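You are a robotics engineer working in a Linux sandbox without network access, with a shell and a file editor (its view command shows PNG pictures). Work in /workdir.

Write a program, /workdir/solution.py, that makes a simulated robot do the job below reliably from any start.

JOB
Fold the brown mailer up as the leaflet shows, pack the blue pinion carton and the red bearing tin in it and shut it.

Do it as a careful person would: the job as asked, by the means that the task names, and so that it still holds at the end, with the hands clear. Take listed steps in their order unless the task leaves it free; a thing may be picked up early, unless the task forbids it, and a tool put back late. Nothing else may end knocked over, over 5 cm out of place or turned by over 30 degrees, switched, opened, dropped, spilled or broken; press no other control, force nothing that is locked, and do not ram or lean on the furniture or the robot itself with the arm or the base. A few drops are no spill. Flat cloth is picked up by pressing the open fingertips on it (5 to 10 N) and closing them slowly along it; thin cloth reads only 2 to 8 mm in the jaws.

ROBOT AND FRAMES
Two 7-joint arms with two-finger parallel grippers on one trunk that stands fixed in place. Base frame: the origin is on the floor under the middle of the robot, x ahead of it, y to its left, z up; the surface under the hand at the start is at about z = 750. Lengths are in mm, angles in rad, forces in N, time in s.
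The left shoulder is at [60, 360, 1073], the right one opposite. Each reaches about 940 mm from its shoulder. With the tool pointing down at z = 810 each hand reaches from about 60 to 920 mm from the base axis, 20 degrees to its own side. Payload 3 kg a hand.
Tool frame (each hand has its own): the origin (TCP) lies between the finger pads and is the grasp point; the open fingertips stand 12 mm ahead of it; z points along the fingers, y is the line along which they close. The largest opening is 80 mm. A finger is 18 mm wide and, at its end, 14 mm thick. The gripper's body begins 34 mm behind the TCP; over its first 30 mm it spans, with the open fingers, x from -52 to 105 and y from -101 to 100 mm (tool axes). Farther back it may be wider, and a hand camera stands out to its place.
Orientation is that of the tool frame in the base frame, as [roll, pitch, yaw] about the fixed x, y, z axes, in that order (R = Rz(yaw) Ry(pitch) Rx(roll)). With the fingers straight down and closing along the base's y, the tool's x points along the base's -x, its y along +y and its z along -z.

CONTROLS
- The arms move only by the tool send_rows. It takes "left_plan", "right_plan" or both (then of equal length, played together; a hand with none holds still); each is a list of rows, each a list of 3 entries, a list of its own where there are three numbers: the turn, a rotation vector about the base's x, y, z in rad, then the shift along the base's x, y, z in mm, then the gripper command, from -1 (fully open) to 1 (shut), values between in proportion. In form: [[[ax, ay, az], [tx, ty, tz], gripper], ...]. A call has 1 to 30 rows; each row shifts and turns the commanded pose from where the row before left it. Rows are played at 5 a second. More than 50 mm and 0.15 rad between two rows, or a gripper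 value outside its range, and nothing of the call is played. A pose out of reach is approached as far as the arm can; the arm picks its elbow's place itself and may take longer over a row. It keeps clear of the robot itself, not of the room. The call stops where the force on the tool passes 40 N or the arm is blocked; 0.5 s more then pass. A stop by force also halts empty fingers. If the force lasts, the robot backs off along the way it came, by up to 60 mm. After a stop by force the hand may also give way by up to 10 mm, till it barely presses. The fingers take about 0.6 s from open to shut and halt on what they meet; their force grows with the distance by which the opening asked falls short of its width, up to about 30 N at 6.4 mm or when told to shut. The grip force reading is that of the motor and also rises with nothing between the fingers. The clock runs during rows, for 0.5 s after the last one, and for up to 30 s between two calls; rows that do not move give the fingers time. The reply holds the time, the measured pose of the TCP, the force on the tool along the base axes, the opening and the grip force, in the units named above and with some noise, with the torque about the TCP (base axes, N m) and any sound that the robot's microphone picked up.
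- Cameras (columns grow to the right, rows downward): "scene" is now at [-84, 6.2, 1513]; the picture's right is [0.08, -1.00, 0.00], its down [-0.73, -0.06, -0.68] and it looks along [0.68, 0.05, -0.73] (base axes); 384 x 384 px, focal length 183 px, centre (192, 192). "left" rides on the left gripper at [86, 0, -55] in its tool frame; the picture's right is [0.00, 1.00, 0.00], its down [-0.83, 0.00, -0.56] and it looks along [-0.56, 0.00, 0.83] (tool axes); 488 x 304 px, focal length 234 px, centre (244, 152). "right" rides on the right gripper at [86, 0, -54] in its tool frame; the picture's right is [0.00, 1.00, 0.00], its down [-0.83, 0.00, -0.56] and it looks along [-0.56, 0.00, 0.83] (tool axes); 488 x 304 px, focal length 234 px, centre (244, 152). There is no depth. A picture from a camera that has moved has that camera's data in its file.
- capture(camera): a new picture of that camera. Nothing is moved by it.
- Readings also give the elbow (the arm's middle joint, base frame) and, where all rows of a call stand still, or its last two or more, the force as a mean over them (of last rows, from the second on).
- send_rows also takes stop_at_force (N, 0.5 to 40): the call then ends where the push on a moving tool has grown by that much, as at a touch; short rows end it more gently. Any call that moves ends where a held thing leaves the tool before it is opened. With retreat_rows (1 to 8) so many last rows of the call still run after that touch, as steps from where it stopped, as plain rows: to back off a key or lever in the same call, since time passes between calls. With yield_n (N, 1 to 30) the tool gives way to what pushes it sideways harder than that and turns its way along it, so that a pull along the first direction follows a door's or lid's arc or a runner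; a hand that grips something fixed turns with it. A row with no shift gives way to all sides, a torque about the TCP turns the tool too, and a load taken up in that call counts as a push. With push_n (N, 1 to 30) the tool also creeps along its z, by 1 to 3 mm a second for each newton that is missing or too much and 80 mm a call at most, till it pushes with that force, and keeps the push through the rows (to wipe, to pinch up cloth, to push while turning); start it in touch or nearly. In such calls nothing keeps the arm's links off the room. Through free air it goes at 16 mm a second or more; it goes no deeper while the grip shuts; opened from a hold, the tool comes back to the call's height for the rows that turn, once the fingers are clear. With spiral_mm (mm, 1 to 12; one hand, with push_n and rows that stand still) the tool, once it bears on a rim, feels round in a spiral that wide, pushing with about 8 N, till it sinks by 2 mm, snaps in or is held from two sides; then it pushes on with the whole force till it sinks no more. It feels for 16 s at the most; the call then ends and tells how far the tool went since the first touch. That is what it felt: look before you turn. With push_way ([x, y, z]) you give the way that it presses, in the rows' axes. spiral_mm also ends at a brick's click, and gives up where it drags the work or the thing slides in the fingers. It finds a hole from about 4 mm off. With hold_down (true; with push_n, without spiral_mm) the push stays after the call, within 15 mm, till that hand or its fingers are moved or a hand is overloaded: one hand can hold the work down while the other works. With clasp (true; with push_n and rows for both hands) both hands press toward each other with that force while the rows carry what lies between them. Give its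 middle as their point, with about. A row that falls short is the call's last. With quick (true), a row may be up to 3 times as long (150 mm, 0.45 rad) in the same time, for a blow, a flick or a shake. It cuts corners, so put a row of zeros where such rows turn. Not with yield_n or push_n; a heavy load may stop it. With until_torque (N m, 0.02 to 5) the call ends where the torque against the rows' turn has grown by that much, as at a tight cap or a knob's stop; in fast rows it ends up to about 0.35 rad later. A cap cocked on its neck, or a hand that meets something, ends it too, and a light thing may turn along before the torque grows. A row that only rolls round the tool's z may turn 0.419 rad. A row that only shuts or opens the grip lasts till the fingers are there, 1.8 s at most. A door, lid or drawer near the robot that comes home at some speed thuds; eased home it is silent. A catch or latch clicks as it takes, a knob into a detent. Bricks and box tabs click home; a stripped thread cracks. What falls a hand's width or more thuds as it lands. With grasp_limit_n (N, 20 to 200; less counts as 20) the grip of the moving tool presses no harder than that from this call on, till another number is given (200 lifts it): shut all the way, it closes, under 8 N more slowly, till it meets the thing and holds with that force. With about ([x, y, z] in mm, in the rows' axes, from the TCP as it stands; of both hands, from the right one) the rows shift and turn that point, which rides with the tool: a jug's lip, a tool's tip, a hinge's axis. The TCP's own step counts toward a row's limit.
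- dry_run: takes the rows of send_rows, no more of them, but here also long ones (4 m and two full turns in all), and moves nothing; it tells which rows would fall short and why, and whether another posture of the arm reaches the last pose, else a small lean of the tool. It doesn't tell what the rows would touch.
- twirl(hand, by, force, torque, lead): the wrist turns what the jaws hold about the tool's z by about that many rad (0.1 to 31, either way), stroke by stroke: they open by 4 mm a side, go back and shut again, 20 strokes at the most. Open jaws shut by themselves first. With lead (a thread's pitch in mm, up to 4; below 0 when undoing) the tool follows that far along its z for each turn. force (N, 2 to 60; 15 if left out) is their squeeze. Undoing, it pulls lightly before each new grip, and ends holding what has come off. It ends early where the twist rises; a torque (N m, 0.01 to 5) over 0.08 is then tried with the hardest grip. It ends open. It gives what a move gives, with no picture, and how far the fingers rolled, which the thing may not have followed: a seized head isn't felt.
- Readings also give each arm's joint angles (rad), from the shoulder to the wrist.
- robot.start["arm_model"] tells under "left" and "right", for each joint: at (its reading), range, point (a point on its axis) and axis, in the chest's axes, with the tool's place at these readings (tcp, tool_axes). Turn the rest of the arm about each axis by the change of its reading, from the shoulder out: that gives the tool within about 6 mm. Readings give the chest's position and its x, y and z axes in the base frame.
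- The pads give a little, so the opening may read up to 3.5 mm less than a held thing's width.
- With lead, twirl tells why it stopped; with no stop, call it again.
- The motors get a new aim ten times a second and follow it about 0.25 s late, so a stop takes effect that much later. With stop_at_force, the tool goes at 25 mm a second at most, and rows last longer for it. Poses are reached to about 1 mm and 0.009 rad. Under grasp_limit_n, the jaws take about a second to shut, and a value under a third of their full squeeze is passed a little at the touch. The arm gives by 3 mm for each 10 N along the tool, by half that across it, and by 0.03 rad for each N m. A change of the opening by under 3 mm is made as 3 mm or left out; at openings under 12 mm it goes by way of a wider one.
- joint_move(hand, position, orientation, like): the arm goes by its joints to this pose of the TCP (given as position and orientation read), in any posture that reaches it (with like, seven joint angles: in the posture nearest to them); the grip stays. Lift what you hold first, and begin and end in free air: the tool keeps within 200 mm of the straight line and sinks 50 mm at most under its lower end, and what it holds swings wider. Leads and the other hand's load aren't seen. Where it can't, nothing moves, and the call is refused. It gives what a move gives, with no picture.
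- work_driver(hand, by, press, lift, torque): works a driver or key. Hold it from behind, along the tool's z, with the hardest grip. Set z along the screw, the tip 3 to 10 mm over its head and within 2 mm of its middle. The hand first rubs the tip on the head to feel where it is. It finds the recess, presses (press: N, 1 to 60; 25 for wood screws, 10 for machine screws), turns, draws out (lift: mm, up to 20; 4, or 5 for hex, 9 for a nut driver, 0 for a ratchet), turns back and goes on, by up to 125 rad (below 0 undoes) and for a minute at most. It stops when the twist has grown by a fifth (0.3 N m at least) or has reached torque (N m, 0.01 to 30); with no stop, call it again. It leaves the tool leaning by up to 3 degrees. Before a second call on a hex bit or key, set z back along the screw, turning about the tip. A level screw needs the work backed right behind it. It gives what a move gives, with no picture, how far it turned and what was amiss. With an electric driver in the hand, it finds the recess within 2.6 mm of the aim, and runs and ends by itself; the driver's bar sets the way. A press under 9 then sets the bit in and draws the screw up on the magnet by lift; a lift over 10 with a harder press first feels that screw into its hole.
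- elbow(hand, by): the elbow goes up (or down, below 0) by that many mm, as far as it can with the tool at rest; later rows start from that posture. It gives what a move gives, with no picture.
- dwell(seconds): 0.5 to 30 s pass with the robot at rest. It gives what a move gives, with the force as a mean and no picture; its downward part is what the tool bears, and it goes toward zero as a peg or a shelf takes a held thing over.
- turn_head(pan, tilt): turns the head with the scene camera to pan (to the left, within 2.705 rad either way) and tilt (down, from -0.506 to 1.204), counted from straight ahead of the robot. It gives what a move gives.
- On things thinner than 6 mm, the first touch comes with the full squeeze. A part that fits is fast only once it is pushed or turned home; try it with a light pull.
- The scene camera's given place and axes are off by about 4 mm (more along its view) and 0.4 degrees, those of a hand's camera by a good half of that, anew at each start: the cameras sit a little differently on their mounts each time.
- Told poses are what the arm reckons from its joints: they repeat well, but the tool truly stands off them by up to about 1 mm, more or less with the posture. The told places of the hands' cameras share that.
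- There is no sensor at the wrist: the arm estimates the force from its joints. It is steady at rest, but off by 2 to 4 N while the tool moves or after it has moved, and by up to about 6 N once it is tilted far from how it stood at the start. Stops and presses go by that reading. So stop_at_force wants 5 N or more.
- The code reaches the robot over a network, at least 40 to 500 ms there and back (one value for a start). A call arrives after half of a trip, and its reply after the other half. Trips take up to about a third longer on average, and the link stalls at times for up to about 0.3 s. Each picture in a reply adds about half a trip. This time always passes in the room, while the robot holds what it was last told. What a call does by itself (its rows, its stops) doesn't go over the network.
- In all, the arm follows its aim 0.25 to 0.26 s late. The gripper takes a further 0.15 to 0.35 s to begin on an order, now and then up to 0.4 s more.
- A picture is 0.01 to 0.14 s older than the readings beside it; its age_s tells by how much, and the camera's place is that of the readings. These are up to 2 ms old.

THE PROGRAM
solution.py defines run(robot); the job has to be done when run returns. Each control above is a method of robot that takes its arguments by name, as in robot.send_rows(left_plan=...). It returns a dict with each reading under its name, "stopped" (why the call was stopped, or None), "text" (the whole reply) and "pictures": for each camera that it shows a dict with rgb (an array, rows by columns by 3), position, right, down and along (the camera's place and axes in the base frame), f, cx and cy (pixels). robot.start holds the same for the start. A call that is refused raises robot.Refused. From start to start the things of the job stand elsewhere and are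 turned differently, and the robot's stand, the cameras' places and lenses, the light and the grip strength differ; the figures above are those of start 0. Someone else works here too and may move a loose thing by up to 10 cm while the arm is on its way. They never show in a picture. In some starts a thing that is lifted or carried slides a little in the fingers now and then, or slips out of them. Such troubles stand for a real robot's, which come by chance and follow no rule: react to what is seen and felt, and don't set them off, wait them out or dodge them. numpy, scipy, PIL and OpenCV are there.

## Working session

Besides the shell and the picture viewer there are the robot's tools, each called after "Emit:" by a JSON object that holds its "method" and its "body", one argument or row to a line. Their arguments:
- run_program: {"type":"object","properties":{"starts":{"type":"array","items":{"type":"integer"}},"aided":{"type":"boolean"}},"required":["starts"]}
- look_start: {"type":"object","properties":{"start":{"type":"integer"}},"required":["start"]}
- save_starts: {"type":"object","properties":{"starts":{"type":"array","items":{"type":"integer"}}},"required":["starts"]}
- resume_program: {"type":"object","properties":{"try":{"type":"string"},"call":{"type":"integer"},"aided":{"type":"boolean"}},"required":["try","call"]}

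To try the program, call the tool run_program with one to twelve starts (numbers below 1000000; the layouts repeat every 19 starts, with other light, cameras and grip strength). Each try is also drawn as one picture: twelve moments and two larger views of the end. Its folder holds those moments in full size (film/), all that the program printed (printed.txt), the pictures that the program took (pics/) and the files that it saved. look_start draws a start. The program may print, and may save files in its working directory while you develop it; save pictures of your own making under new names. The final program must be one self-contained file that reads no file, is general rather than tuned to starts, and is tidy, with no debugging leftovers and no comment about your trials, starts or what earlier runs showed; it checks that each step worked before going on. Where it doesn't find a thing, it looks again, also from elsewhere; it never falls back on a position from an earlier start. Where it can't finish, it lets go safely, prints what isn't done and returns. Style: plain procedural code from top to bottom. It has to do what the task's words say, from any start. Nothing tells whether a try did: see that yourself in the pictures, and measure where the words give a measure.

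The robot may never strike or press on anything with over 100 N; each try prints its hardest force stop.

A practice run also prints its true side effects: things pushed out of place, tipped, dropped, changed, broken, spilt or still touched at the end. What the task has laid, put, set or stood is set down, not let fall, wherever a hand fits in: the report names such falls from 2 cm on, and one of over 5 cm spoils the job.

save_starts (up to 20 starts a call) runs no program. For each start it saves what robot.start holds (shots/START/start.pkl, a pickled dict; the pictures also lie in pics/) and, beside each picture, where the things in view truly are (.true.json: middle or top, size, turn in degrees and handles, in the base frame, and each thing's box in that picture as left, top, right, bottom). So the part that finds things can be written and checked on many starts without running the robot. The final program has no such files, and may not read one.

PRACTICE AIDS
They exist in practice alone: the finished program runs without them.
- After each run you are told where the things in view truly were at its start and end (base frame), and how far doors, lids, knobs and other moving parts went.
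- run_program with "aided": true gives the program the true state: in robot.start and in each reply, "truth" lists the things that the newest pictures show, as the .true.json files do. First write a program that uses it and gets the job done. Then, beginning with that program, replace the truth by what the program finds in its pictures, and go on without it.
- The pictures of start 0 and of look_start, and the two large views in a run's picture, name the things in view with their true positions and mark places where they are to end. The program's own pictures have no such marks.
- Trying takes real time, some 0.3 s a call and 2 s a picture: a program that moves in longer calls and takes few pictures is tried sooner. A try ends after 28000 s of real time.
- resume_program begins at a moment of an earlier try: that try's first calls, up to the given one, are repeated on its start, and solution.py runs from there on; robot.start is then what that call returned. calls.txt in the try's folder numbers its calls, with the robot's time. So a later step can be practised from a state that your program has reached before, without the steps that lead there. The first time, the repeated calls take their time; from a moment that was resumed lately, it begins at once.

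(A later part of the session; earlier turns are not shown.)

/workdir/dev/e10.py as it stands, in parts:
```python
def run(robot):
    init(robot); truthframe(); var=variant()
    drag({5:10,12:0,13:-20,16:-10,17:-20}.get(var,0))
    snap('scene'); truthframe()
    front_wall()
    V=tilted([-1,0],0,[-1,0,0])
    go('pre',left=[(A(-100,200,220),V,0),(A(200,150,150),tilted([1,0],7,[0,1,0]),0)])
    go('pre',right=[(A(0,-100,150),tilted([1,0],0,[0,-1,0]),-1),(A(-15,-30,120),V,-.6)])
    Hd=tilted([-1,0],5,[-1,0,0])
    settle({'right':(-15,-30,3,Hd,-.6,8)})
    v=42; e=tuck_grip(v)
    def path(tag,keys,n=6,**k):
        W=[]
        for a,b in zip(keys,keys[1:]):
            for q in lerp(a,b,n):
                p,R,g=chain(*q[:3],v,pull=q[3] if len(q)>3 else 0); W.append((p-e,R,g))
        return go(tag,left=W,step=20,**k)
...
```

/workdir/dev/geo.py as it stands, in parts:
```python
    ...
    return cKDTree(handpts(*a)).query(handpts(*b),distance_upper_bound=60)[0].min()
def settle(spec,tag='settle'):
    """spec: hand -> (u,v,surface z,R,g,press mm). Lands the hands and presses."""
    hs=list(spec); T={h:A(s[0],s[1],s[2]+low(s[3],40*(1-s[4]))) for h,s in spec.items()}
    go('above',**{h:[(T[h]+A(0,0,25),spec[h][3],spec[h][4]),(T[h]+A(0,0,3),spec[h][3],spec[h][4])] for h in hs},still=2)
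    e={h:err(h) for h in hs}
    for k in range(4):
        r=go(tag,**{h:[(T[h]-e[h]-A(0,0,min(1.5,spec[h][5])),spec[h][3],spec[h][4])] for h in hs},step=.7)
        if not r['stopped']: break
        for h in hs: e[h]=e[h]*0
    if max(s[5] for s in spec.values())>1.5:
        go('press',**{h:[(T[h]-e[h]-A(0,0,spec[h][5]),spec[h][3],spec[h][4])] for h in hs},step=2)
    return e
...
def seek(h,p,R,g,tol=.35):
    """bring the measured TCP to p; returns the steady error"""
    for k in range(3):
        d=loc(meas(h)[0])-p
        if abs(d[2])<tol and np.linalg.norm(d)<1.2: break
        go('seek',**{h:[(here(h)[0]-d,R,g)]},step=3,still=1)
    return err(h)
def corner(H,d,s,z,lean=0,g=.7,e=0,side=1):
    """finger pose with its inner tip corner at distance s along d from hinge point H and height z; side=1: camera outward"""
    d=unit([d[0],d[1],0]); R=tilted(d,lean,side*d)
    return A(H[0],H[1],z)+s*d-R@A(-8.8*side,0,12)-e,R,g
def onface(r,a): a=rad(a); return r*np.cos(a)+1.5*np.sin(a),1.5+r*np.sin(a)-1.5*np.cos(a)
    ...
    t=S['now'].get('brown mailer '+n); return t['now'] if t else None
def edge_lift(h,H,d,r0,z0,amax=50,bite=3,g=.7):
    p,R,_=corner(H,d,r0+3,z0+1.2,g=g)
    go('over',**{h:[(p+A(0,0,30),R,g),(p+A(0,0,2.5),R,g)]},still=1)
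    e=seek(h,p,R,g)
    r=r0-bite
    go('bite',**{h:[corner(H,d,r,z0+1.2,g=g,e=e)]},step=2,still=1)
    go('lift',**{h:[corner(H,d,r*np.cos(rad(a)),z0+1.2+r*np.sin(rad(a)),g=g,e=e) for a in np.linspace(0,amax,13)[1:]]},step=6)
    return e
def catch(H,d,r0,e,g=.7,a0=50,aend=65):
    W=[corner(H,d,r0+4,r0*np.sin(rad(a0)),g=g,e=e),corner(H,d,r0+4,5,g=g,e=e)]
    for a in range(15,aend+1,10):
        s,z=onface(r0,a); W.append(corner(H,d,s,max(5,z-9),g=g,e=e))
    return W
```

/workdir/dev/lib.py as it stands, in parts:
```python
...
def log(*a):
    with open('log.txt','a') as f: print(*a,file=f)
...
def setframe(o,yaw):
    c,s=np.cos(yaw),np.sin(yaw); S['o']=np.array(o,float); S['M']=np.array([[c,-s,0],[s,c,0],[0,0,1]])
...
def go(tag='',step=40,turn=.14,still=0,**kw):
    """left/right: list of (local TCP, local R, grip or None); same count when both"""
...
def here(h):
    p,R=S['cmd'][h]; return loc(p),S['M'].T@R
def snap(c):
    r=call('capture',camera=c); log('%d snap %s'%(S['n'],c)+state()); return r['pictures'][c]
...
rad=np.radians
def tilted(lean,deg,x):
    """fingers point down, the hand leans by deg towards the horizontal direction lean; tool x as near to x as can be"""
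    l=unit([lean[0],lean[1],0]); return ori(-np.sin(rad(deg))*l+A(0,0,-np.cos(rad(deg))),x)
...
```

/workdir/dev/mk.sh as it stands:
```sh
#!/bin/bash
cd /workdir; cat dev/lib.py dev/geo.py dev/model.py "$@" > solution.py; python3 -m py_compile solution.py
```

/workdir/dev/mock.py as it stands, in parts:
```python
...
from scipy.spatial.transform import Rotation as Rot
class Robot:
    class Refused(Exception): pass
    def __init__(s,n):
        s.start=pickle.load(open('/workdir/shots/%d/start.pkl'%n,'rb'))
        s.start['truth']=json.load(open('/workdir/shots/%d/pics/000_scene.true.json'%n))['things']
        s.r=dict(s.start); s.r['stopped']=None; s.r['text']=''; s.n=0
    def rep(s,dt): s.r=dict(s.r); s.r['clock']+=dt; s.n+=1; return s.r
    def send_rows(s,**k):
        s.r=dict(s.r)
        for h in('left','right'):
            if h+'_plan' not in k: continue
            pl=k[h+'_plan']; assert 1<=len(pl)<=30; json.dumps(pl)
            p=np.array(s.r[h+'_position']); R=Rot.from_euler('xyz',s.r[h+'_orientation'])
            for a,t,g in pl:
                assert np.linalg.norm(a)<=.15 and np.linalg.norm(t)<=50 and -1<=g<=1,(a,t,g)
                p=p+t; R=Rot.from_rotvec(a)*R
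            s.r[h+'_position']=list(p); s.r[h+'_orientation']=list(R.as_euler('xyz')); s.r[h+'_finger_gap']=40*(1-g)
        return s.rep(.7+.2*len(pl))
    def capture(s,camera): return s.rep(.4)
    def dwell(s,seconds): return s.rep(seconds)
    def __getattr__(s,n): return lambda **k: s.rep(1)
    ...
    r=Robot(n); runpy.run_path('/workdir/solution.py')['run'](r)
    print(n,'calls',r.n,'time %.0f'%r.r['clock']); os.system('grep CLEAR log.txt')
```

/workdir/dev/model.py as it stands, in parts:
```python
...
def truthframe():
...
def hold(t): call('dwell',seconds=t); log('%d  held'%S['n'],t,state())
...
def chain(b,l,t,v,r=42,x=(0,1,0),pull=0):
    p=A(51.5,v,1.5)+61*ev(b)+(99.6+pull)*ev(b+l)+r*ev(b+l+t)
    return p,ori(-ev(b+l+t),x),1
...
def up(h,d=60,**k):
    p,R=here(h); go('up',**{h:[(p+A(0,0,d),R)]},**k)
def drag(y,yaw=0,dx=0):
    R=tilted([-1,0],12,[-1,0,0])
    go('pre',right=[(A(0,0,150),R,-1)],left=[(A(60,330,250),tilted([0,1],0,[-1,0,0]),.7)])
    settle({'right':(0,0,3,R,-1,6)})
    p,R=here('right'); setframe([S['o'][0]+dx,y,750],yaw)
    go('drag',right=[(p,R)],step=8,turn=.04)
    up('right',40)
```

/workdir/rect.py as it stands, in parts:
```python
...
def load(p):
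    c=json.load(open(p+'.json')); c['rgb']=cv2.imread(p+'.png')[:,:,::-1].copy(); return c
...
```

```bash
cd /workdir && cut -c1-600 runs/017_start5/log.txt | head -50
```

```text
1 pre t=2 l p[ -0.2 329.5   0.2] e[-0.2 -0.5  0.2] F[-0.6 -0.7 -0.1] g11.9 r p[-0.6 -0.6  0. ] e[-0.6 -0.6  0. ] F[-0.3 -0.5 -1.1] g12.6
2 r t=3 r p[-0.4 -1.   0.1] e[-0.4 -1.   0.1] F[-0.3 -0.2 -1.1] g12.6
3 l t=5 l p[ -0.3 329.8   0. ] e[-0.3 -0.2  0. ] F[-0.5 -0.3  0.1] g11.9
left hand would fall short: row 4, 5, 6, 7, 11, 12, 13, 14, 15, 16, 17, 18, 19, 20, 21, 22, 23, 24, 25, 26, 27, 28, 29, 30 (row 4: the arm is stretched; short by 33.0 mm and 0.0 rad; no clear posture reaches the last pose from here)
{'stopped': None, 'left hand would fall short': 'row 4, 5, 6, 7, 11, 12, 13, 14, 15, 16, 17, 18, 19, 20, 21, 22, 23, 24, 25, 26, 27, 28, 29, 30 (row 4: the arm is stretched; short by 33.0 mm and 0.0 rad; no clear posture reaches the last pose from here)'}
RES 0 0 -100  313?  196   130   152   126   165   202 
RES 0 0  -50  311?  170   120   151   117   186   225 
RES 0 0    0  317?  124    99    92    93   191   238 
RES 0 0   50  328?  120   122   151   118   197   241 
RES 0 0  100  345?  120   126   152   194   219   243 
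RES 0 0  170  378?  118   125   150   191   228   254 
4 l t=30 l p[ -0.4 329.7   0. ] e[-0.4 -0.3  0. ] F[ 0.  -0.5  0.6] g11.9
RES 0 -90 -100  315?  193   130   152   126   167   202 
RES 0 -90  -50  311?  165   120   151   117   186   225 
RES 0 -90    0  317?   93   100    92    93   191   238 
RES 0 -90   50  328?  120   100    93   115   197   256 
RES 0 -90  100  345?  130   100   101   101   204   279 
RES 0 -90  170  378?  126    99   100   101   200   299 
5 r t=54 r p[-0.2 -0.2  0.8] e[-0.2 -0.2  0.8] F[ 0.5 -0.2 -1.4] g12.6
6 l t=58 l p[ -0.3 330.    0.1] e[-0.3  0.   0.1] F[-0.4 -0.2 -0.3] g11.9
RES 90 0 -100  328?  134   100   101   101   164   202 
RES 90 0  -50  312?  134   100    96   103   184   223 
RES 90 0    0  317?  124   100    92    93   189   237 
RES 90 0   50  328?  120   120   151   118   197   238 
RES 90 0  100  345?  120   126   152   191   219   240 
RES 90 0  170  378?  118   125   148   189   226   251 
7 l t=83 l p[ -0.4 329.8   0.1] e[-0.4 -0.2  0.1] F[-0.6  1.  -0.3] g11.9
RES 90 -90 -100  328?  134   100   100   101   164   202 
RES 90 -90  -50  312?  133    99    96   105   184   223 
RES 90 -90    0  317?   93   100    96    93   189   237 
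RES 90 -90   50  328?  120    99    96   113   194   256 
RES 90 -90  100  345?  129   100   101   100   201   277 
RES 90 -90  170  378?  126    99   100    99   198   297 
```

```bash
cd /workdir && cat > dev/arm.py <<'E'
import numpy as np
from scipy.spatial.transform import Rotation as Rot
def rv(a,t):
    K=np.array([[0,-a[2],a[1]],[a[2],0,-a[0]],[-a[1],a[0],0]]); return np.eye(3)+np.sin(t)*K+(1-np.cos(t))*K@K
class Arm:
    def __init__(s,start,h):
        m=start['arm_model'][h]; s.c=np.array(start['chest position']); s.q0=np.array(m['at']); s.q=np.array(start[h+'_joint angles'])
        s.P=np.array(m['point'])+s.c; s.A=np.array(m['axis']); s.A/=np.linalg.norm(s.A,axis=1)[:,None]; s.t=np.array(m['tcp'])+s.c; s.R=np.array(m['tool_axes']).T; s.rng=np.array(m['range'])
    def fk(s,q):
        R=np.eye(3);t=np.zeros(3);P=[];A=[]
        for i in range(7):
            P.append(R@s.P[i]+t);A.append(R@s.A[i]); r=rv(s.A[i],q[i]-s.q0[i]); t=R@(s.P[i]-r@s.P[i])+t; R=R@r
        return R@s.t+t,R@s.R,np.array(P),np.array(A)
    def ik(s,p,R,n=8):
        q=s.q.copy()
        for _ in range(n):
            t,Q,P,A=s.fk(q); e=np.r_[(p-t)/300,Rot.from_matrix(R@Q.T).as_rotvec()]
            J=np.vstack([np.cross(A,t-P).T/300,A.T])
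            free=np.ones(7,bool)
            for k in range(2):
                d=np.zeros(7); Jf=J[:,free]; d[free]=Jf.T@np.linalg.solve(Jf@Jf.T+1e-4*np.eye(6),e)
                free&=~(((q+d<s.rng[:,0])|(q+d>s.rng[:,1])))
            q=np.clip(q+np.clip(d,-.3,.3),s.rng[:,0],s.rng[:,1])
            if np.abs(e).max()<2e-4: break
        s.q=q; return np.abs(e).max()
    def spheres(s,b=(70,45,55,48,55)):
        t,R,P,A=s.fk(s.q); w=P[4]; back=A[4]; side=A[5]
        if (P[3]-w)@back<0: back=-back
        S=[(*(w+side*b[0]+back*k),b[1]) for k in(0,60,120)]+[(*(w+side*30+back*190),b[4]),(*(w+back*260),60),(*P[3],65),(*w,b[2])]
        S+=[(*(t-R[:,2]*k),b[3]) for k in(135,175,215)]
        H=[(*(t-R[:,2]*70+R[:,1]*k),b[3]-3) for k in(-58,0,58)]
        return np.array(S),np.array(H)
def gap(a,b,par=(70,45,55,48,55)):
    (Sa,Ha),(Sb,Hb)=a.spheres(par),b.spheres(par)
    f=lambda X,Y:(np.linalg.norm(X[:,None,:3]-Y[None,:,:3],axis=2)-X[:,None,3]-Y[None,:,3]).min()
    return min(f(Sa,np.vstack([Sb,Hb])),f(Ha,Sb))
if __name__=='__main__':
    import pickle,json,copy
    st=pickle.load(open('/workdir/shots/5/start.pkl','rb')); V=np.diag([-1.,1,-1]); o=np.array([500,-50,950.]); D=[]
    for ry,ly,dz,az,k,b,why in json.load(open('/workdir/runs/017_start5/probe.json')):
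        if 'other' not in why or k<5: continue
        R,L=Arm(st,'right'),Arm(st,'left'); R.ik(o,Rot.from_euler('z',ry,degrees=True).as_matrix()@V,40)
        L.ik(o+[b*np.cos(np.radians(az)),b*np.sin(np.radians(az)),dz],Rot.from_euler('z',ly,degrees=True).as_matrix()@V,40); D.append((L,R,az,dz))
    from scipy.optimize import least_squares
    r=least_squares(lambda p:[gap(a,b,p) for a,b,*_ in D],[70,45,55,48,55],loss='soft_l1',f_scale=5,max_nfev=15)
    print(r.x.round(),r.fun.round().reshape(-1,6)[:12],r.fun.std())
E
python3 dev/arm.py
```

```text
[43. 85. 80. 45. 55.] [[ 12. -10.   7.  -6.  15.   9.]
 [ 15. -10.   7. -13.   6.   6.]
 [ -5.  -1. -14. -19.   4.  -7.]
 [ -1.  -8.   7. -13.   2. -21.]
 [ 17.  -6.   7.   7.  -4. -22.]
 [ 18.  -3.   8.   4.  -5. -21.]
 [ 19.  -2.   7.  -6.  16.  11.]
 [ 18. -10.   7. -13.   6.   6.]
 [-18.  -0. -14. -19.   4.  -7.]
 [-10.   1.   3.  -4.  10. -10.]
 [ -2.  -0.   4. -14.   1.   3.]
 [ -2.   2.   2. -15.  -2.  -9.]] 9.794960594454945
```

```bash
cd /workdir && python3 - <<'E'
s=open('dev/mock.py').read()
s=s.replace("class Robot:","sys.path.insert(0,'/workdir/dev'); from arm import Arm,gap\nPAR=(43,85,80,45,55)\nclass Robot:",1)
s=s.replace("s.n=0\n","s.n=0; s.arm={h:Arm(s.start,h) for h in('left','right')}\n",1)
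s=s.replace("        s.r=dict(s.r)\n        for h in","        s.r=dict(s.r); tr={}\n        for h in")
s=s.replace("p=p+t; R=Rot.from_rotvec(a)*R","p=p+t; R=Rot.from_rotvec(a)*R; tr.setdefault(h,[]).append((p,R.as_matrix()))")
s=s.replace("        return s.rep(.7+.2*len(pl))","""        w=999;bad=''
        for i in sorted(set(list(range(0,len(pl),2))+[len(pl)-1])):
            for h in tr:
                a=s.arm[h]
                if a.ik(*tr[h][i])>5e-3: bad=h+' unreachable'
                m=np.minimum(a.q-a.rng[:,0],a.rng[:,1]-a.q)
                if m.min()<.03 and not bad: bad='%s joint %d limit'%(h,m.argmin()+1)
            w=min(w,gap(s.arm['left'],s.arm['right'],PAR))
        if w<25 or bad: open('log.txt','a').write('   CLEAR arms call %d gap %.0f %s\\n'%(s.n+1,w,bad))
        return s.rep(.7+.2*len(pl))""")
s=s.replace("os.system('grep CLEAR log.txt')","sys.stdout.flush(); os.system('grep -A1 CLEAR log.txt | grep -v ^-- | cut -c1-42 | paste -s -d\" \" | fold -w 200')")
open('dev/mock.py','w').write(s)
s=open('dev/geo.py').read()
s=s.replace("def settle(spec,tag='settle'):","def settle(spec,tag='settle',pre=(0,0,0)):").replace("T[h]-e[h]-A(0,0,spec[h][5]),","T[h]-e[h]-A(0,0,spec[h][5])+A(*pre),")
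s=s.replace("amax=50,bite=3,g=.7)","amax=50,bite=6,g=.7)")
s=s.replace("""    go('lift',**{h:[corner(H,d,r*np.cos(rad(a)),z0+1.2+r*np.sin(rad(a)),g=g,e=e) for a in np.linspace(0,amax,13)[1:]]},step=6)""",
"""    go('lift',**{h:[corner(H,d,(r+max(0,a-20)/10)*np.cos(rad(a)),z0+1.2+r*np.sin(rad(a)),g=g,e=e) for a in [2,4,7,10,14,19,25,31,37,43,amax]]},step=9)""")
open('dev/geo.py','w').write(s)
s=open('dev/model.py').read()
i=s.index('def drag')
s=s[:i]+'''def drag(y,yaw=0,dx=0):
    R=tilted([-1,0],12,[-1,0,0]); goal=[S['o'][0]+dx,y,750]
    go('pre',right=[(A(0,0,150),R,-1)],left=[(A(60,330,250),tilted([0,1],0,[-1,0,0]),.7)]); snap('right')
    for k in range(8):
        truthframe()
        if np.linalg.norm(S['o']-goal)<8 and abs(np.arctan2(S['M'][1,0],S['M'][0,0])-yaw)<.05: break
        settle({'right':(0,0,3,R,-1,2.2)})
        p,R=here('right'); setframe(goal,yaw)
        go('drag',right=[(p,R)],step=6,turn=.03)
        up('right',15)
'''
open('dev/model.py','w').write(s)
E
cat > dev/s1.py <<'E'

V=tilted([-1,0],0,[-1,0,0])
def front_wall():
    g=.7
    Hd=tilted([1,0],18,[1,0,0])
    go('pre',right=[(A(-60,-100,100),V,g),(A(-125,-30,60),V,g)],left=[(A(100,200,150),tilted([1,0],5,[0,1,0]),-1),(A(35,15,60),Hd,-1)]); snap('right')
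    settle({'left':(35,15,3,Hd,-1,8)},pre=(-2,0,0))
    H,d,r0=(-51.5,-30),(-1,0),60.5
    e=edge_lift('right',H,d,r0,0.3)
    go('catch',right=catch(H,d,r0,e),step=12)
    Q=lambda a,r=42: corner(H,d,*onface(r,a),lean=12,e=e)
    go('fold',right=[Q(a) for a in np.linspace(85,170,8)],step=12)
    hold(5)
    go('back',right=[Q(a) for a in np.linspace(170,90,4)]+[corner(H,d,25,50,lean=12,e=e),corner(H,d,40,110,lean=12,e=e)],step=20,still=2)
    up('left',60)
def tuck_grip(v):
    g=-1; R=tilted([1,0],2.2,[0,1,0])
    pad=lambda u,z,e=0,g=g:(A(u,v,z)-R@A(0,20*(1-g),12)-e,R,g)
    p=pad(271,1.5)[0]
    go('over',left=[(p+A(0,0,60),R,g),(p+A(0,0,2.5),R,g)],still=1)
    e=seek('left',p,R,g)
    r=55-5
    go('bite',left=[pad(212.1+r,1.3,e)],step=2,still=1)
    go('lift',left=[pad(212.1+(r+max(0,a-20)/12)*np.cos(rad(a)),1.3+r*np.sin(rad(a)),e) for a in [2,4,7,10,14,19,25,31,37,43,50,57,65]],step=9)
    p,R2,_=chain(0,0,83,v)
    go('in',left=[pad(226,45,e),pad(226,32,e)],step=8)
    go('shut',left=[(p-e,R2,1)],step=4,still=4)
    return e
E
python3 - <<'E'
s=open('/workdir/dev/e10.py').read()
a=s.index("    snap('scene'); truthframe()");b=s.index("    v=42")
s=s[:a]+"""    front_wall()
    go('pre',left=[(A(230,42,120),tilted([1,0],2,[0,1,0]),-1)],right=[(A(-15,-30,120),V,-.6)]); snap('left'); truthframe()
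    Hd=tilted([-1,0],5,[-1,0,0])
    settle({'right':(-15,-30,3,Hd,-.6,8)},pre=(1,0,0))
"""+s[b:]
open('/workdir/dev/e10.py','w').write(s)
E
dev/mk.sh dev/s1.py dev/e10.py; python3 dev/mock.py 5 2>&1 | tail -8
```

```text
5 calls 87 time 156
   CLEAR arms call 53 gap 10  53 fold t=81 r p[-21.5 -30.   20.2] e[0. 0    CLEAR arms call 55 gap 10  55 back t=89 r p[-102.6  -30.   119.9] e[0
```

```bash
cd /workdir && sed -i 's/lean=12/lean=20/g; s/Hd=tilted(\[1,0\],18/Hd=tilted([1,0],20/; s/(-51.5,-30),(-1,0)/(-51.5,-35),(-1,0)/' dev/s1.py && dev/mk.sh dev/s1.py dev/e10.py; python3 dev/mock.py 5 2>&1 | tail -8
```

```text
5 calls 87 time 156
```

Emit:
{"method": "run_program", "body": {
  "starts": [5,12,13],
  "aided": true
}}

```text
start 5: the program ran to its end; ended at 143 s after 58 calls; force stops 0; side effects: spares mailer right side is still touched; spares mailer right roll is still touched; picture: runs/018_start5/film.png
truly, at the start (base frame, mm): brown mailer middle [434.0, -8.0, 751.0], turned -94.0 degrees; blue pinion carton middle [538.0, 269.0, 759.0], turned 21.0 degrees; brown mailer inside top [438.0, -8.0, 753.0], turned -94.0 degrees; red bearing tin middle [535.0, -203.0, 758.0], turned -56.0 degrees; brown mailer left inner wall middle [447.0, 172.0, 751.0], turned to -0.0 degrees (shut 90.0, open 0.0); brown mailer left wall top middle [444.0, 140.0, 751.0], turned to -0.0 degrees (shut 90.0, open 0.0); brown mailer left back ear middle [521.0, 89.0, 751.0], turned to 0.0 degrees (shut 90.0, open 0.0); brown mailer left outer wall middle [442.0, 106.0, 751.0], turned to -0.0 degrees (shut 90.0, open 0.0); brown mailer left lid wing middle [603.0, 75.0, 751.0], turned to 0.0 degrees (shut 90.0, open 0.0); brown mailer right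 lid wing middle [589.0, -113.0, 751.0], turned to 0.0 degrees (shut 90.0, open 0.0); parts scale middle [665.0, -500.0, 759.0], turned -90.0 degrees; yellow club t-shirt middle [511.0, 462.0, 802.0], its own corners (two of the hem, then the upper outer ends) [[631.0, 483.0, 805.0], [628.0, 418.0, 800.0], [541.0, 391.0, 801.0], [545.0, 534.0, 803.0]], the middle of its top edge [636.0, 462.0, 799.0], 27% lying open; brown mailer right back ear middle [507.0, -116.0, 751.0], turned to 0.0 degrees (shut 90.0, open 0.0); brown mailer right inner wall middle [421.0, -188.0, 751.0], turned to -0.0 degrees (shut 90.0, open 0.0); brown mailer left front ear middle [361.0, 100.0, 751.0], turned to -0.0 degrees (shut 90.0, open 0.0); folded yellow club t-shirt middle [531.0, 469.0, 781.0], turned -89.0 degrees
truly, at the end (base frame, mm): brown mailer middle [437.0, 6.0, 752.0], turned -92.0 degrees; blue pinion carton middle [538.0, 269.0, 759.0], turned 21.0 degrees; brown mailer inside top [441.0, 5.0, 753.0], turned -92.0 degrees; red bearing tin middle [535.0, -203.0, 758.0], turned -56.0 degrees; brown mailer right wall top middle [432.0, -142.0, 751.0], turned to 0.9 degrees (shut 90.0, open 0.0); brown mailer right outer wall middle [433.0, -108.0, 751.0], turned to -0.1 degrees (shut 90.0, open 0.0); brown mailer right inner wall middle [430.0, -175.0, 752.0], turned to -0.0 degrees (shut 90.0, open 0.0); brown mailer right front ear middle [353.0, -94.0, 757.0], turned to 0.0 degrees (shut 90.0, open 0.0); brown mailer right back ear middle [514.0, -100.0, 752.0], turned to 0.0 degrees (shut 90.0, open 0.0); brown mailer front wall middle [356.0, 8.0, 757.0], turned to 11.0 degrees (shut 90.0, open 0.0); brown mailer back wall middle [519.0, 3.0, 752.0], turned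 to 0.0 degrees (shut 90.0, open 0.0); brown mailer right lid wing middle [596.0, -94.0, 752.0], turned to 0.0 degrees (shut 90.0, open 0.0); brown mailer lid middle [599.0, 0.0, 752.0], turned to -0.0 degrees (shut 90.0, open 0.0); brown mailer left lid wing middle [602.0, 94.0, 752.0], turned to 0.0 degrees (shut 90.0, open 0.0); brown mailer tuck flap middle [675.0, -3.0, 755.0], turned to 8.0 degrees (shut 90.0, open 0.0); brown mailer left back ear middle [521.0, 105.0, 752.0], turned to 0.1 degrees (shut 90.0, open 0.0)
truly, parts that move: brown mailer left inner wall turns from 90 (shut) to 0 (open) degrees: -0 at the start, -0 to -0 on the way, -0 at the end; brown mailer left wall top turns from 90 (shut) to 0 (open) degrees: -0 at the start, -0 to -0 on the way, -0 at the end; brown mailer left back ear turns from 90 (shut) to 0 (open) degrees: 0 at the start, 0 to 0.1 on the way, 0.1 at the end; brown mailer left outer wall turns from 90 (shut) to 0 (open) degrees: -0 at the start, -0 to 0.4 on the way, 0.3 at the end; brown mailer left lid wing turns from 90 (shut) to 0 (open) degrees: 0 at the start, 0 to 0 on the way, 0 at the end; brown mailer right lid wing turns from 90 (shut) to 0 (open) degrees: 0 at the start, 0 to 0 on the way, 0 at the end; brown mailer right back ear turns from 90 (shut) to 0 (open) degrees: 0 at the start, 0 to 0 on the way, 0 at the end; brown mailer right inner wall turns from 90 (shut) to 0 (open) degrees: -0 at the start, -0 to -0 on the way, -0 at the end

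start 12: the program ran to its end; ended at 138 s after 72 calls; force stops 2, the hardest at 40 N; side effects: spares mailer right side is still touched; spares mailer right roll is still touched; picture: runs/018_start12/film.png
truly, at the start (base frame, mm): brown mailer middle [439.0, -45.0, 751.0], turned -79.0 degrees; blue pinion carton middle [525.0, 243.0, 759.0], turned -1.0 degrees; brown mailer inside top [443.0, -44.0, 753.0], turned -79.0 degrees; red bearing tin middle [568.0, -238.0, 758.0], turned -78.0 degrees; brown mailer right inner wall middle [473.0, -222.0, 751.0], turned to -0.0 degrees (shut 90.0, open 0.0); brown mailer right wall top middle [467.0, -190.0, 751.0], turned to -0.0 degrees (shut 90.0, open 0.0); brown mailer right outer wall middle [461.0, -157.0, 751.0], turned to -0.0 degrees (shut 90.0, open 0.0); brown mailer right back ear middle [538.0, -130.0, 751.0], turned to 0.0 degrees (shut 90.0, open 0.0); brown mailer left lid wing middle [580.0, 79.0, 751.0], turned to 0.0 degrees (shut 90.0, open 0.0); brown mailer right lid wing middle [616.0, -106.0, 751.0], turned to 0.0 degrees (shut 90.0, open 0.0); brown mailer right front ear middle [379.0, -161.0, 751.0], turned to -0.0 degrees (shut 90.0, open 0.0); yellow club t-shirt middle [511.0, 412.0, 802.0], its own corners (two of the hem, then the upper outer ends) [[631.0, 433.0, 805.0], [628.0, 368.0, 800.0], [541.0, 341.0, 801.0], [545.0, 484.0, 803.0]], the middle of its top edge [636.0, 412.0, 799.0], 27% lying open; brown mailer left back ear middle [498.0, 71.0, 751.0], turned to 0.0 degrees (shut 90.0, open 0.0); brown mailer back wall middle [520.0, -29.0, 751.0], turned to -0.0 degrees (shut 90.0, open 0.0); folded yellow club t-shirt middle [531.0, 419.0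, 781.0], turned -89.0 degrees; mailer leaflet middle [870.0, 95.0, 883.0], turned -91.0 degrees
truly, at the end (base frame, mm): brown mailer middle [458.0, 0.0, 752.0], turned -86.0 degrees; blue pinion carton middle [525.0, 243.0, 759.0], turned -1.0 degrees; brown mailer inside top [462.0, 0.0, 753.0], turned -86.0 degrees; red bearing tin middle [568.0, -238.0, 758.0], turned -78.0 degrees; brown mailer right wall top middle [467.0, -147.0, 751.0], turned to 0.9 degrees (shut 90.0, open 0.0); brown mailer right outer wall middle [465.0, -114.0, 751.0], turned to -0.1 degrees (shut 90.0, open 0.0); brown mailer right inner wall middle [469.0, -180.0, 752.0], turned to -0.0 degrees (shut 90.0, open 0.0); brown mailer right front ear middle [385.0, -107.0, 761.0], turned to 0.0 degrees (shut 90.0, open 0.0); brown mailer right back ear middle [545.0, -97.0, 752.0], turned to 0.1 degrees (shut 90.0, open 0.0); brown mailer front wall middle [378.0, -5.0, 761.0], turned to 19.2 degrees (shut 90.0, open 0.0); brown mailer back wall middle [540.0, 5.0, 752.0], turned to 0.1 degrees (shut 90.0, open 0.0); brown mailer right lid wing middle [626.0, -84.0, 752.0], turned to 0.1 degrees (shut 90.0, open 0.0); brown mailer lid middle [620.0, 11.0, 752.0], turned to 0.1 degrees (shut 90.0, open 0.0); brown mailer tuck flap middle [696.0, 15.0, 752.0], turned to -0.7 degrees (shut 90.0, open 0.0); brown mailer left lid wing middle [614.0, 105.0, 752.0], turned to 0.0 degrees (shut 90.0, open 0.0); brown mailer left back ear middle [531.0, 108.0, 752.0], turned to 0.2 degrees (shut 90.0, open 0.0)
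truly, parts that move: brown mailer right inner wall turns from 90 (shut) to 0 (open) degrees: -0 at the start, -0 to -0 on the way, -0 at the end; brown mailer right wall top turns from 90 (shut) to 0 (open) degrees: -0 at the start, -0 to 0.9 on the way, 0.9 at the end; brown mailer right outer wall turns from 90 (shut) to 0 (open) degrees: -0 at the start, -0.1 to 0.3 on the way, -0.1 at the end; brown mailer right back ear turns from 90 (shut) to 0 (open) degrees: 0 at the start, 0 to 0.1 on the way, 0.1 at the end; brown mailer left lid wing turns from 90 (shut) to 0 (open) degrees: 0 at the start, 0 to 0 on the way, 0 at the end; brown mailer right lid wing turns from 90 (shut) to 0 (open) degrees: 0 at the start, 0 to 0.1 on the way, 0.1 at the end; brown mailer right front ear turns from 90 (shut) to 0 (open) degrees: -0 at the start, -0 to -0 on the way, 0 at the end; brown mailer left back ear turns from 90 (shut) to 0 (open) degrees: 0 at the start, 0 to 0.2 on the way, 0.2 at the end

start 13: the program ran to its end; ended at 131 s after 65 calls; force stops 0; side effects: spares mailer right side is still touched; spares mailer right roll is still touched; picture: runs/018_start13/film.png
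truly, at the start (base frame, mm): brown mailer middle [474.0, -69.0, 751.0], turned -83.0 degrees; blue pinion carton middle [568.0, 216.0, 759.0], turned -15.0 degrees; brown mailer inside top [478.0, -68.0, 753.0], turned -83.0 degrees; red bearing tin middle [614.0, -249.0, 758.0], turned -67.0 degrees; brown mailer right inner wall middle [497.0, -248.0, 751.0], turned to -0.0 degrees (shut 90.0, open 0.0); brown mailer right wall top middle [492.0, -216.0, 751.0], turned to -0.0 degrees (shut 90.0, open 0.0); brown mailer left inner wall middle [451.0, 110.0, 751.0], turned to -0.0 degrees (shut 90.0, open 0.0); brown mailer right outer wall middle [488.0, -182.0, 751.0], turned to -0.0 degrees (shut 90.0, open 0.0); brown mailer left wall top middle [455.0, 78.0, 751.0], turned to -0.0 degrees (shut 90.0, open 0.0); brown mailer right back ear middle [567.0, -160.0, 751.0], turned to 0.0 degrees (shut 90.0, open 0.0); yellow club t-shirt middle [561.0, 412.0, 802.0], its own corners (two of the hem, then the upper outer ends) [[681.0, 433.0, 805.0], [678.0, 368.0, 800.0], [591.0, 341.0, 801.0], [595.0, 484.0, 803.0]], the middle of its top edge [686.0, 412.0, 799.0], 27% lying open; brown mailer left outer wall middle [459.0, 44.0, 751.0], turned to -0.0 degrees (shut 90.0, open 0.0); brown mailer left back ear middle [541.0, 43.0, 751.0], turned to 0.0 degrees (shut 90.0, open 0.0); brown mailer right front ear middle [407.0, -181.0, 751.0], turned to -0.0 degrees (shut 90.0, open 0.0); instruction sheet middle [435.0, -450.0, 750.0], its own corners [[323.0, -387.0, 750.0], [338.0, -535.0, 750.0], [547.0, -513.0, 750.0], [532.0, -366.0, 750.0]], 100% lying open; brown mailer right lid wing middle [647.0, -142.0, 751.0], turned to 0.0 degrees (shut 90.0, open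 0.0)
truly, at the end (base frame, mm): brown mailer middle [477.0, -23.0, 752.0], turned -88.0 degrees; blue pinion carton middle [568.0, 216.0, 759.0], turned -15.0 degrees; brown mailer inside top [481.0, -23.0, 753.0], turned -88.0 degrees; brown mailer right wall top middle [482.0, -171.0, 751.0], turned to 1.1 degrees (shut 90.0, open 0.0); brown mailer right outer wall middle [481.0, -137.0, 751.0], turned to -0.1 degrees (shut 90.0, open 0.0); brown mailer right inner wall middle [484.0, -204.0, 752.0], turned to 0.0 degrees (shut 90.0, open 0.0); brown mailer right front ear middle [401.0, -129.0, 759.0], turned to 0.0 degrees (shut 90.0, open 0.0); brown mailer right back ear middle [561.0, -123.0, 752.0], turned to 0.0 degrees (shut 90.0, open 0.0); brown mailer lid middle [639.0, -17.0, 752.0], turned to -0.1 degrees (shut 90.0, open 0.0); brown mailer left lid wing middle [635.0, 77.0, 752.0], turned to 0.1 degrees (shut 90.0, open 0.0); brown mailer back wall middle [559.0, -20.0, 752.0], turned to 0.1 degrees (shut 90.0, open 0.0); brown mailer left back ear middle [553.0, 82.0, 752.0], turned to 0.3 degrees (shut 90.0, open 0.0); brown mailer tuck flap middle [715.0, -14.0, 756.0], turned to 9.4 degrees (shut 90.0, open 0.0); brown mailer front wall middle [396.0, -26.0, 759.0], turned to 14.7 degrees (shut 90.0, open 0.0); brown mailer right lid wing middle [643.0, -111.0, 752.0], turned to 0.1 degrees (shut 90.0, open 0.0); brown mailer left outer wall middle [472.0, 91.0, 752.0], turned to 0.4 degrees (shut 90.0, open 0.0)
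truly, parts that move: brown mailer right inner wall turns from 90 (shut) to 0 (open) degrees: -0 at the start, -0 to -0 on the way, 0 at the end; brown mailer right wall top turns from 90 (shut) to 0 (open) degrees: -0 at the start, -0 to 1.1 on the way, 1.1 at the end; brown mailer left inner wall turns from 90 (shut) to 0 (open) degrees: -0 at the start, -0 to -0 on the way, 0 at the end; brown mailer right outer wall turns from 90 (shut) to 0 (open) degrees: -0 at the start, -0.1 to 0.3 on the way, -0.1 at the end; brown mailer left wall top turns from 90 (shut) to 0 (open) degrees: -0 at the start, -0 to -0 on the way, -0 at the end; brown mailer right back ear turns from 90 (shut) to 0 (open) degrees: 0 at the start, 0 to 0 on the way, 0 at the end; brown mailer left outer wall turns from 90 (shut) to 0 (open) degrees: -0 at the start, -0 to 0.5 on the way, 0.4 at the end; brown mailer left back ear turns from 90 (shut) to 0 (open) degrees: 0 at the start, 0 to 0.4 on the way, 0.3 at the end
```

```bash
cd /workdir && cat > dev/l.sh <<'E'
#!/bin/bash
# l.sh run start [regex]
f=$(ls -d /workdir/runs/$(printf %03d $1)_start$2)/log.txt
grep -vE " (pre|above|settle|seek|over) t=" $f | grep -E "${3:-.}" | sed -E 's/ +/ /g; s/\[ /[/g; s/ \]/]/g; s/ e\[[^]]*\]//g; s/\.[0-9]([] ])/\1/g' | cut -c1-170
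E
chmod +x dev/l.sh; dev/l.sh 18 5; for s in 12 13; do echo; dev/l.sh 18 $s "STOP|reach|held|lift|flip| z |back|open|off|more"; done
```

```text
frame 434 -7 -3 n=4 res 0.3
2 snap right | -0 -0 1 y-0 t0
frame 433 -7 -4 n=13 res 0.6
5 press t=9 r p[0 0. 17.] F[-0 -0 5] g80 | 0 -0 1 y-0 t0
6 drag t=11 r p[0 0 16] F[0 -0 6] g80 | 1 -10 1 y-4 t0
7 up t=12 r p[-0. 0 29] F[-0 -0 -0] g80 | -0 -10 1 y-4 t0
frame 434 0 -3 n=13 res 0.8
10 press t=18 r p[-0 0. 16] F[-0 -1 4] g79 | -0 1 1 y-0 t0
11 drag t=19 r p[0 -0 16] F[-0 -1 6] g79 | -0 -4 1 y-3 t0
12 up t=20 r p[-0 -0 29] F[0 0. -0] g80 | -0 -4 2 y-3 t0
frame 434 5 -2 n=13 res 0.6
14 snap right | -0 0 2 y-0 t0
17 press t=34 l p[35 14 17] F[-4 4 21.] g79 | -0 0 1 y-0 t0
20 bite t=39 r p[-118 -35 13] F[-10 -2 2] g11 | 2 -0 1 y1 t0
21 lift t=42 r p[-99 -35 52] F[-0 0 -0] g11 F=11 | 3 -1 1 y1 t0 right hand out of reach, approached as far as the arm can: row 11 (row 11: the arm would meet the other ar
22 catch t=46 r p[-98 -35 51] F[0 -0 -1] g11 F=11 | 3 -1 1 y1 t0 right hand out of reach, approached as far as the arm can: row 13 (row 13: the arm would meet the other a
23 fold t=50 r p[-25 -36 18] F[0. 1 -0] g11 F=11 | 3 -1 1 y1 t0
24 held 5 F=11 | 3 -1 1 y1 t0
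25 back t=60 r p[-106 -36 118] F[0. -0 -0] g11 F=11 | 3 -1 1 y1 t0
26 up t=61 l p[32 14 69] F[-0 0 0] g80 F=11 | 2 -1 2 y1 t0
28 snap left F=11 | 2 -1 2 y1 t0
frame 436 4 -2 n=10 res 0.7
31 press t=72 r p[-14 -29 15] F[-5. -5 22] g63 F=11 | -0 1 1 y0 t0
35 bite t=80 l p[227. 43 16] F[10 1 -0] g80 F=11 | -0 1 1 y0 t0
36 lift t=83 l p[194 41 59] F[-0 0 -1] g80 F=11 tuck=8 | -0 1 1 y0 t0
37 in t=85 l p[186 41 45] F[-0 1 -0] g80 F=11 tuck=8 | -0 1 1 y0 t0
38 shut t=89 l p[216 40 43] F[-1 -0 -0] g0 F=11 tuck=8 | -0 1 1 y0 t0
39 up t=92 l p[150 41 171] F[-0 0 0] g0 F=11 | -0 2 1 y0 t0
40 up t=95 l p[89 41 194.] F[-0 -0 0] g0 F=11 | -0 2 1 y0 t0
41 held 4 F=11 | 1 2 1 y0 t0
42 down t=105 l p[223 41 88] F[-1 -0 0] g0 F=11 tuck=8 | 1 2 1 y0 t0
43 flip t=108 l p[210 41 93] F[-1 1 1.] g0 F=11 tuck=8 | 1 2 1 y0 t0
44 z t=109 l p[179 40 135] F[-2 0 0] g0 F=11 tuck=8 | 1 2 1 y0 t0
45 snap scene F=11 tuck=8 | 1 2 1 y0 t0
46 z t=112 l p[116. 40 164] F[-2 -0 0] g0 F=11 | 1 2 1 y0 t0
47 up t=114 r p[-14 -29 116] F[0. -0 -0] g63 F=11 | 1 1 2 y0 t0
51 press t=125 r p[-0 -139 16] F[-1 -1 24.] g79 F=11 rT=1 tuck=8 | 1 1 2 y0 t0
53 held 5 F=11 rT=1 | 1 1 2 y0 t0
54 back t=137 l p[144 41 163] F[-1 0 0] g0 F=11 rT=1 tuck=8 | 1 2 2 y0 t0
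55 open t=139 l p[143 41 163] F[-1 0 0] g39 F=11 rT=1 tuck=8 | 1 2 2 y0 t0
56 off t=141 l p[166. 41 208] F[-1 -1 1] g39 F=11 rT=1 tuck=8 | 1 2 2 y0 t0
57 snap scene F=11 rT=1 tuck=8 | 1 2 2 y0 t0
58 snap left F=11 rT=1 tuck=8 | 1 2 2 y0 t0

11 drag t=16 r p[1 -13. 17] F[-2 -0 1] g80 STOP stopped in row 3 (right hand): limit at 40 N ; reset | 1 -16 1 y6 t0
33 lift t=51 r p[-102 -35 52] F[-9 0 4] g11 F=38 | 4 0 1 y0 t0 right hand out of reach, approached as far as the arm can: row 11 (row 11: the arm would meet the other arm
34 catch t=54 r p[-102 -35. 46] F[-5 -0 1] g11 F=42 | 4 0 1 y0 t0 right hand out of reach, approached as far as the arm can: row 11 (row 11: the arm would meet the other 
35 fold t=55 r p[-99 -34 47.] F[-2 1 1] g11 STOP stopped in row 2 (left hand): limit at 40 N ; reset F=21 | 17 0 2 y1 t0
36 held 5 F=19 | 17 0 1 y0 t0
37 back t=65 r p[-103 -35 118] F[-0 0 1.] g11 F=19 | 17 0 1 y0 t0
49 lift t=85 l p[195 42. 60] F[0 1 -1] g79 F=19 tuck=-1 | 1 1 1 y1 t0
54 held 4 F=19 | 1 1 1 y1 t0
56 flip t=107 l p[211 41 93] F[0 -0 -2.] g0 F=19 tuck=-1 | 1 1 1 y1 t0
57 z t=108 l p[179 42 136] F[-0 -0 -1] g0 F=19 tuck=-1 | 1 1 1 y1 t0
59 z t=110 l p[117. 42 165] F[0 0 -0] g0 F=19 | 2 1 1 y1 t0
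66 more t=125 l p[78 42 124] F[-0 -0 -1.] g0 F=19 rT=1 | 1 1 2 y1 t0
67 held 5 F=19 rT=1 | 2 1 2 y1 t0
68 back t=133 l p[166 42 138] F[-0 0 -2.] g0 F=19 rT=1 tuck=-1 | 2 1 2 y1 t0
69 open t=135 l p[165 42 137] F[-0 0 -2.] g39 F=19 rT=1 tuck=-1 | 2 1 2 y1 t0
70 off t=137 l p[197 42 176] F[-0 0 -1] g39 F=19 rT=1 tuck=-1 | 2 1 2 y1 t0

27 lift t=45 r p[-97 -35 54] F[-0 2 -0] g12 F=13 | 5 -1 1 y1 t0
28 catch t=48 r p[-95 -35 54] F[-0 2. 0] g12 F=15 | 4 -1 1 y1 t0 right hand out of reach, approached as far as the arm can: row 13 (row 13: the arm would meet the other a
30 held 5 F=15 | 4 -1 1 y1 t0
31 back t=60 r p[-103 -34 117] F[-1 0 0] g12 F=15 | 4 -1 1 y1 t0
42 lift t=80 l p[195 42 60.] F[0 0 0.] g80 F=15 tuck=9 | -2 1 1 y0 t0
47 held 4 F=15 | -1 1 1 y0 t0
48 down t=99 l p[220. 42 96] F[-2 0 -1] g0 F=15 tuck=9 | -1 1 1 y0 t0 left hand out of reach, approached as far as the arm can: row 18 (row 18: the arm is stretched; shor
49 flip t=100 l p[220 42 95] F[-2 -0 -2.] g0 F=15 tuck=9 | -1 1 1 y0 t0 left hand out of reach, approached as far as the arm can: row 1 (row 1: the arm is stretched; shor
50 z t=101 l p[216 42 96] F[-1 -0. -0] g0 F=15 tuck=9 | -1 1 1 y0 t0 left hand out of reach, approached as far as the arm can: row 1 (row 1: the arm is stretched; short b
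52 z t=104 l p[117 41 164.] F[-1. -0 -1.] g0 F=15 | -1 1 1 y0 t0
59 more t=120 l p[108 41 80] F[-1 -0 -1] g0 F=15 rT=1 tuck=9 | 0 1 2 y0 t0
60 held 5 F=15 rT=1 tuck=9 | 0 1 2 y0 t0
61 back t=127 l p[136 41 88] F[-2. 0 -0] g0 F=15 rT=1 tuck=9 | 0 1 2 y0 t0 left hand out of reach, approached as far as the arm can: row 4 (row 4: the arm is stretched; s
62 open t=129 l p[135 41 88] F[-2 0 0] g40 F=15 rT=1 tuck=9 | 0 1 2 y0 t0
63 off t=130 l p[136 42 89] F[-2 -0. -1] g40 F=15 rT=1 tuck=9 | 0 1 2 y0 t0 left hand out of reach, approached as far as the arm can: row 1 (row 1: the arm is stretched; 
```

```bash
cd /workdir && ls runs/018_start5 runs/018_start5/film; sed -n 20,23p runs/018_start5/calls.txt | cut -c1-300; python3 -c "
import cv2;print(cv2.imread('runs/018_start5/film.png').shape)"
```

```text
runs/018_start5:
calls.txt
film
film.png
log.txt
pics
printed.txt
solution.py

runs/018_start5/film:
00_0s.png
01_11s.png
02_26s.png
03_37s.png
04_50s.png
05_65s.png
06_83s.png
07_95s.png
08_110s.png
09_125s.png
10_141s.png
11_143s.png
20 39.0 s send_rows
21 42.2 s send_rows
22 45.9 s send_rows
23 50.2 s send_rows
(1000, 1280, 3)
```

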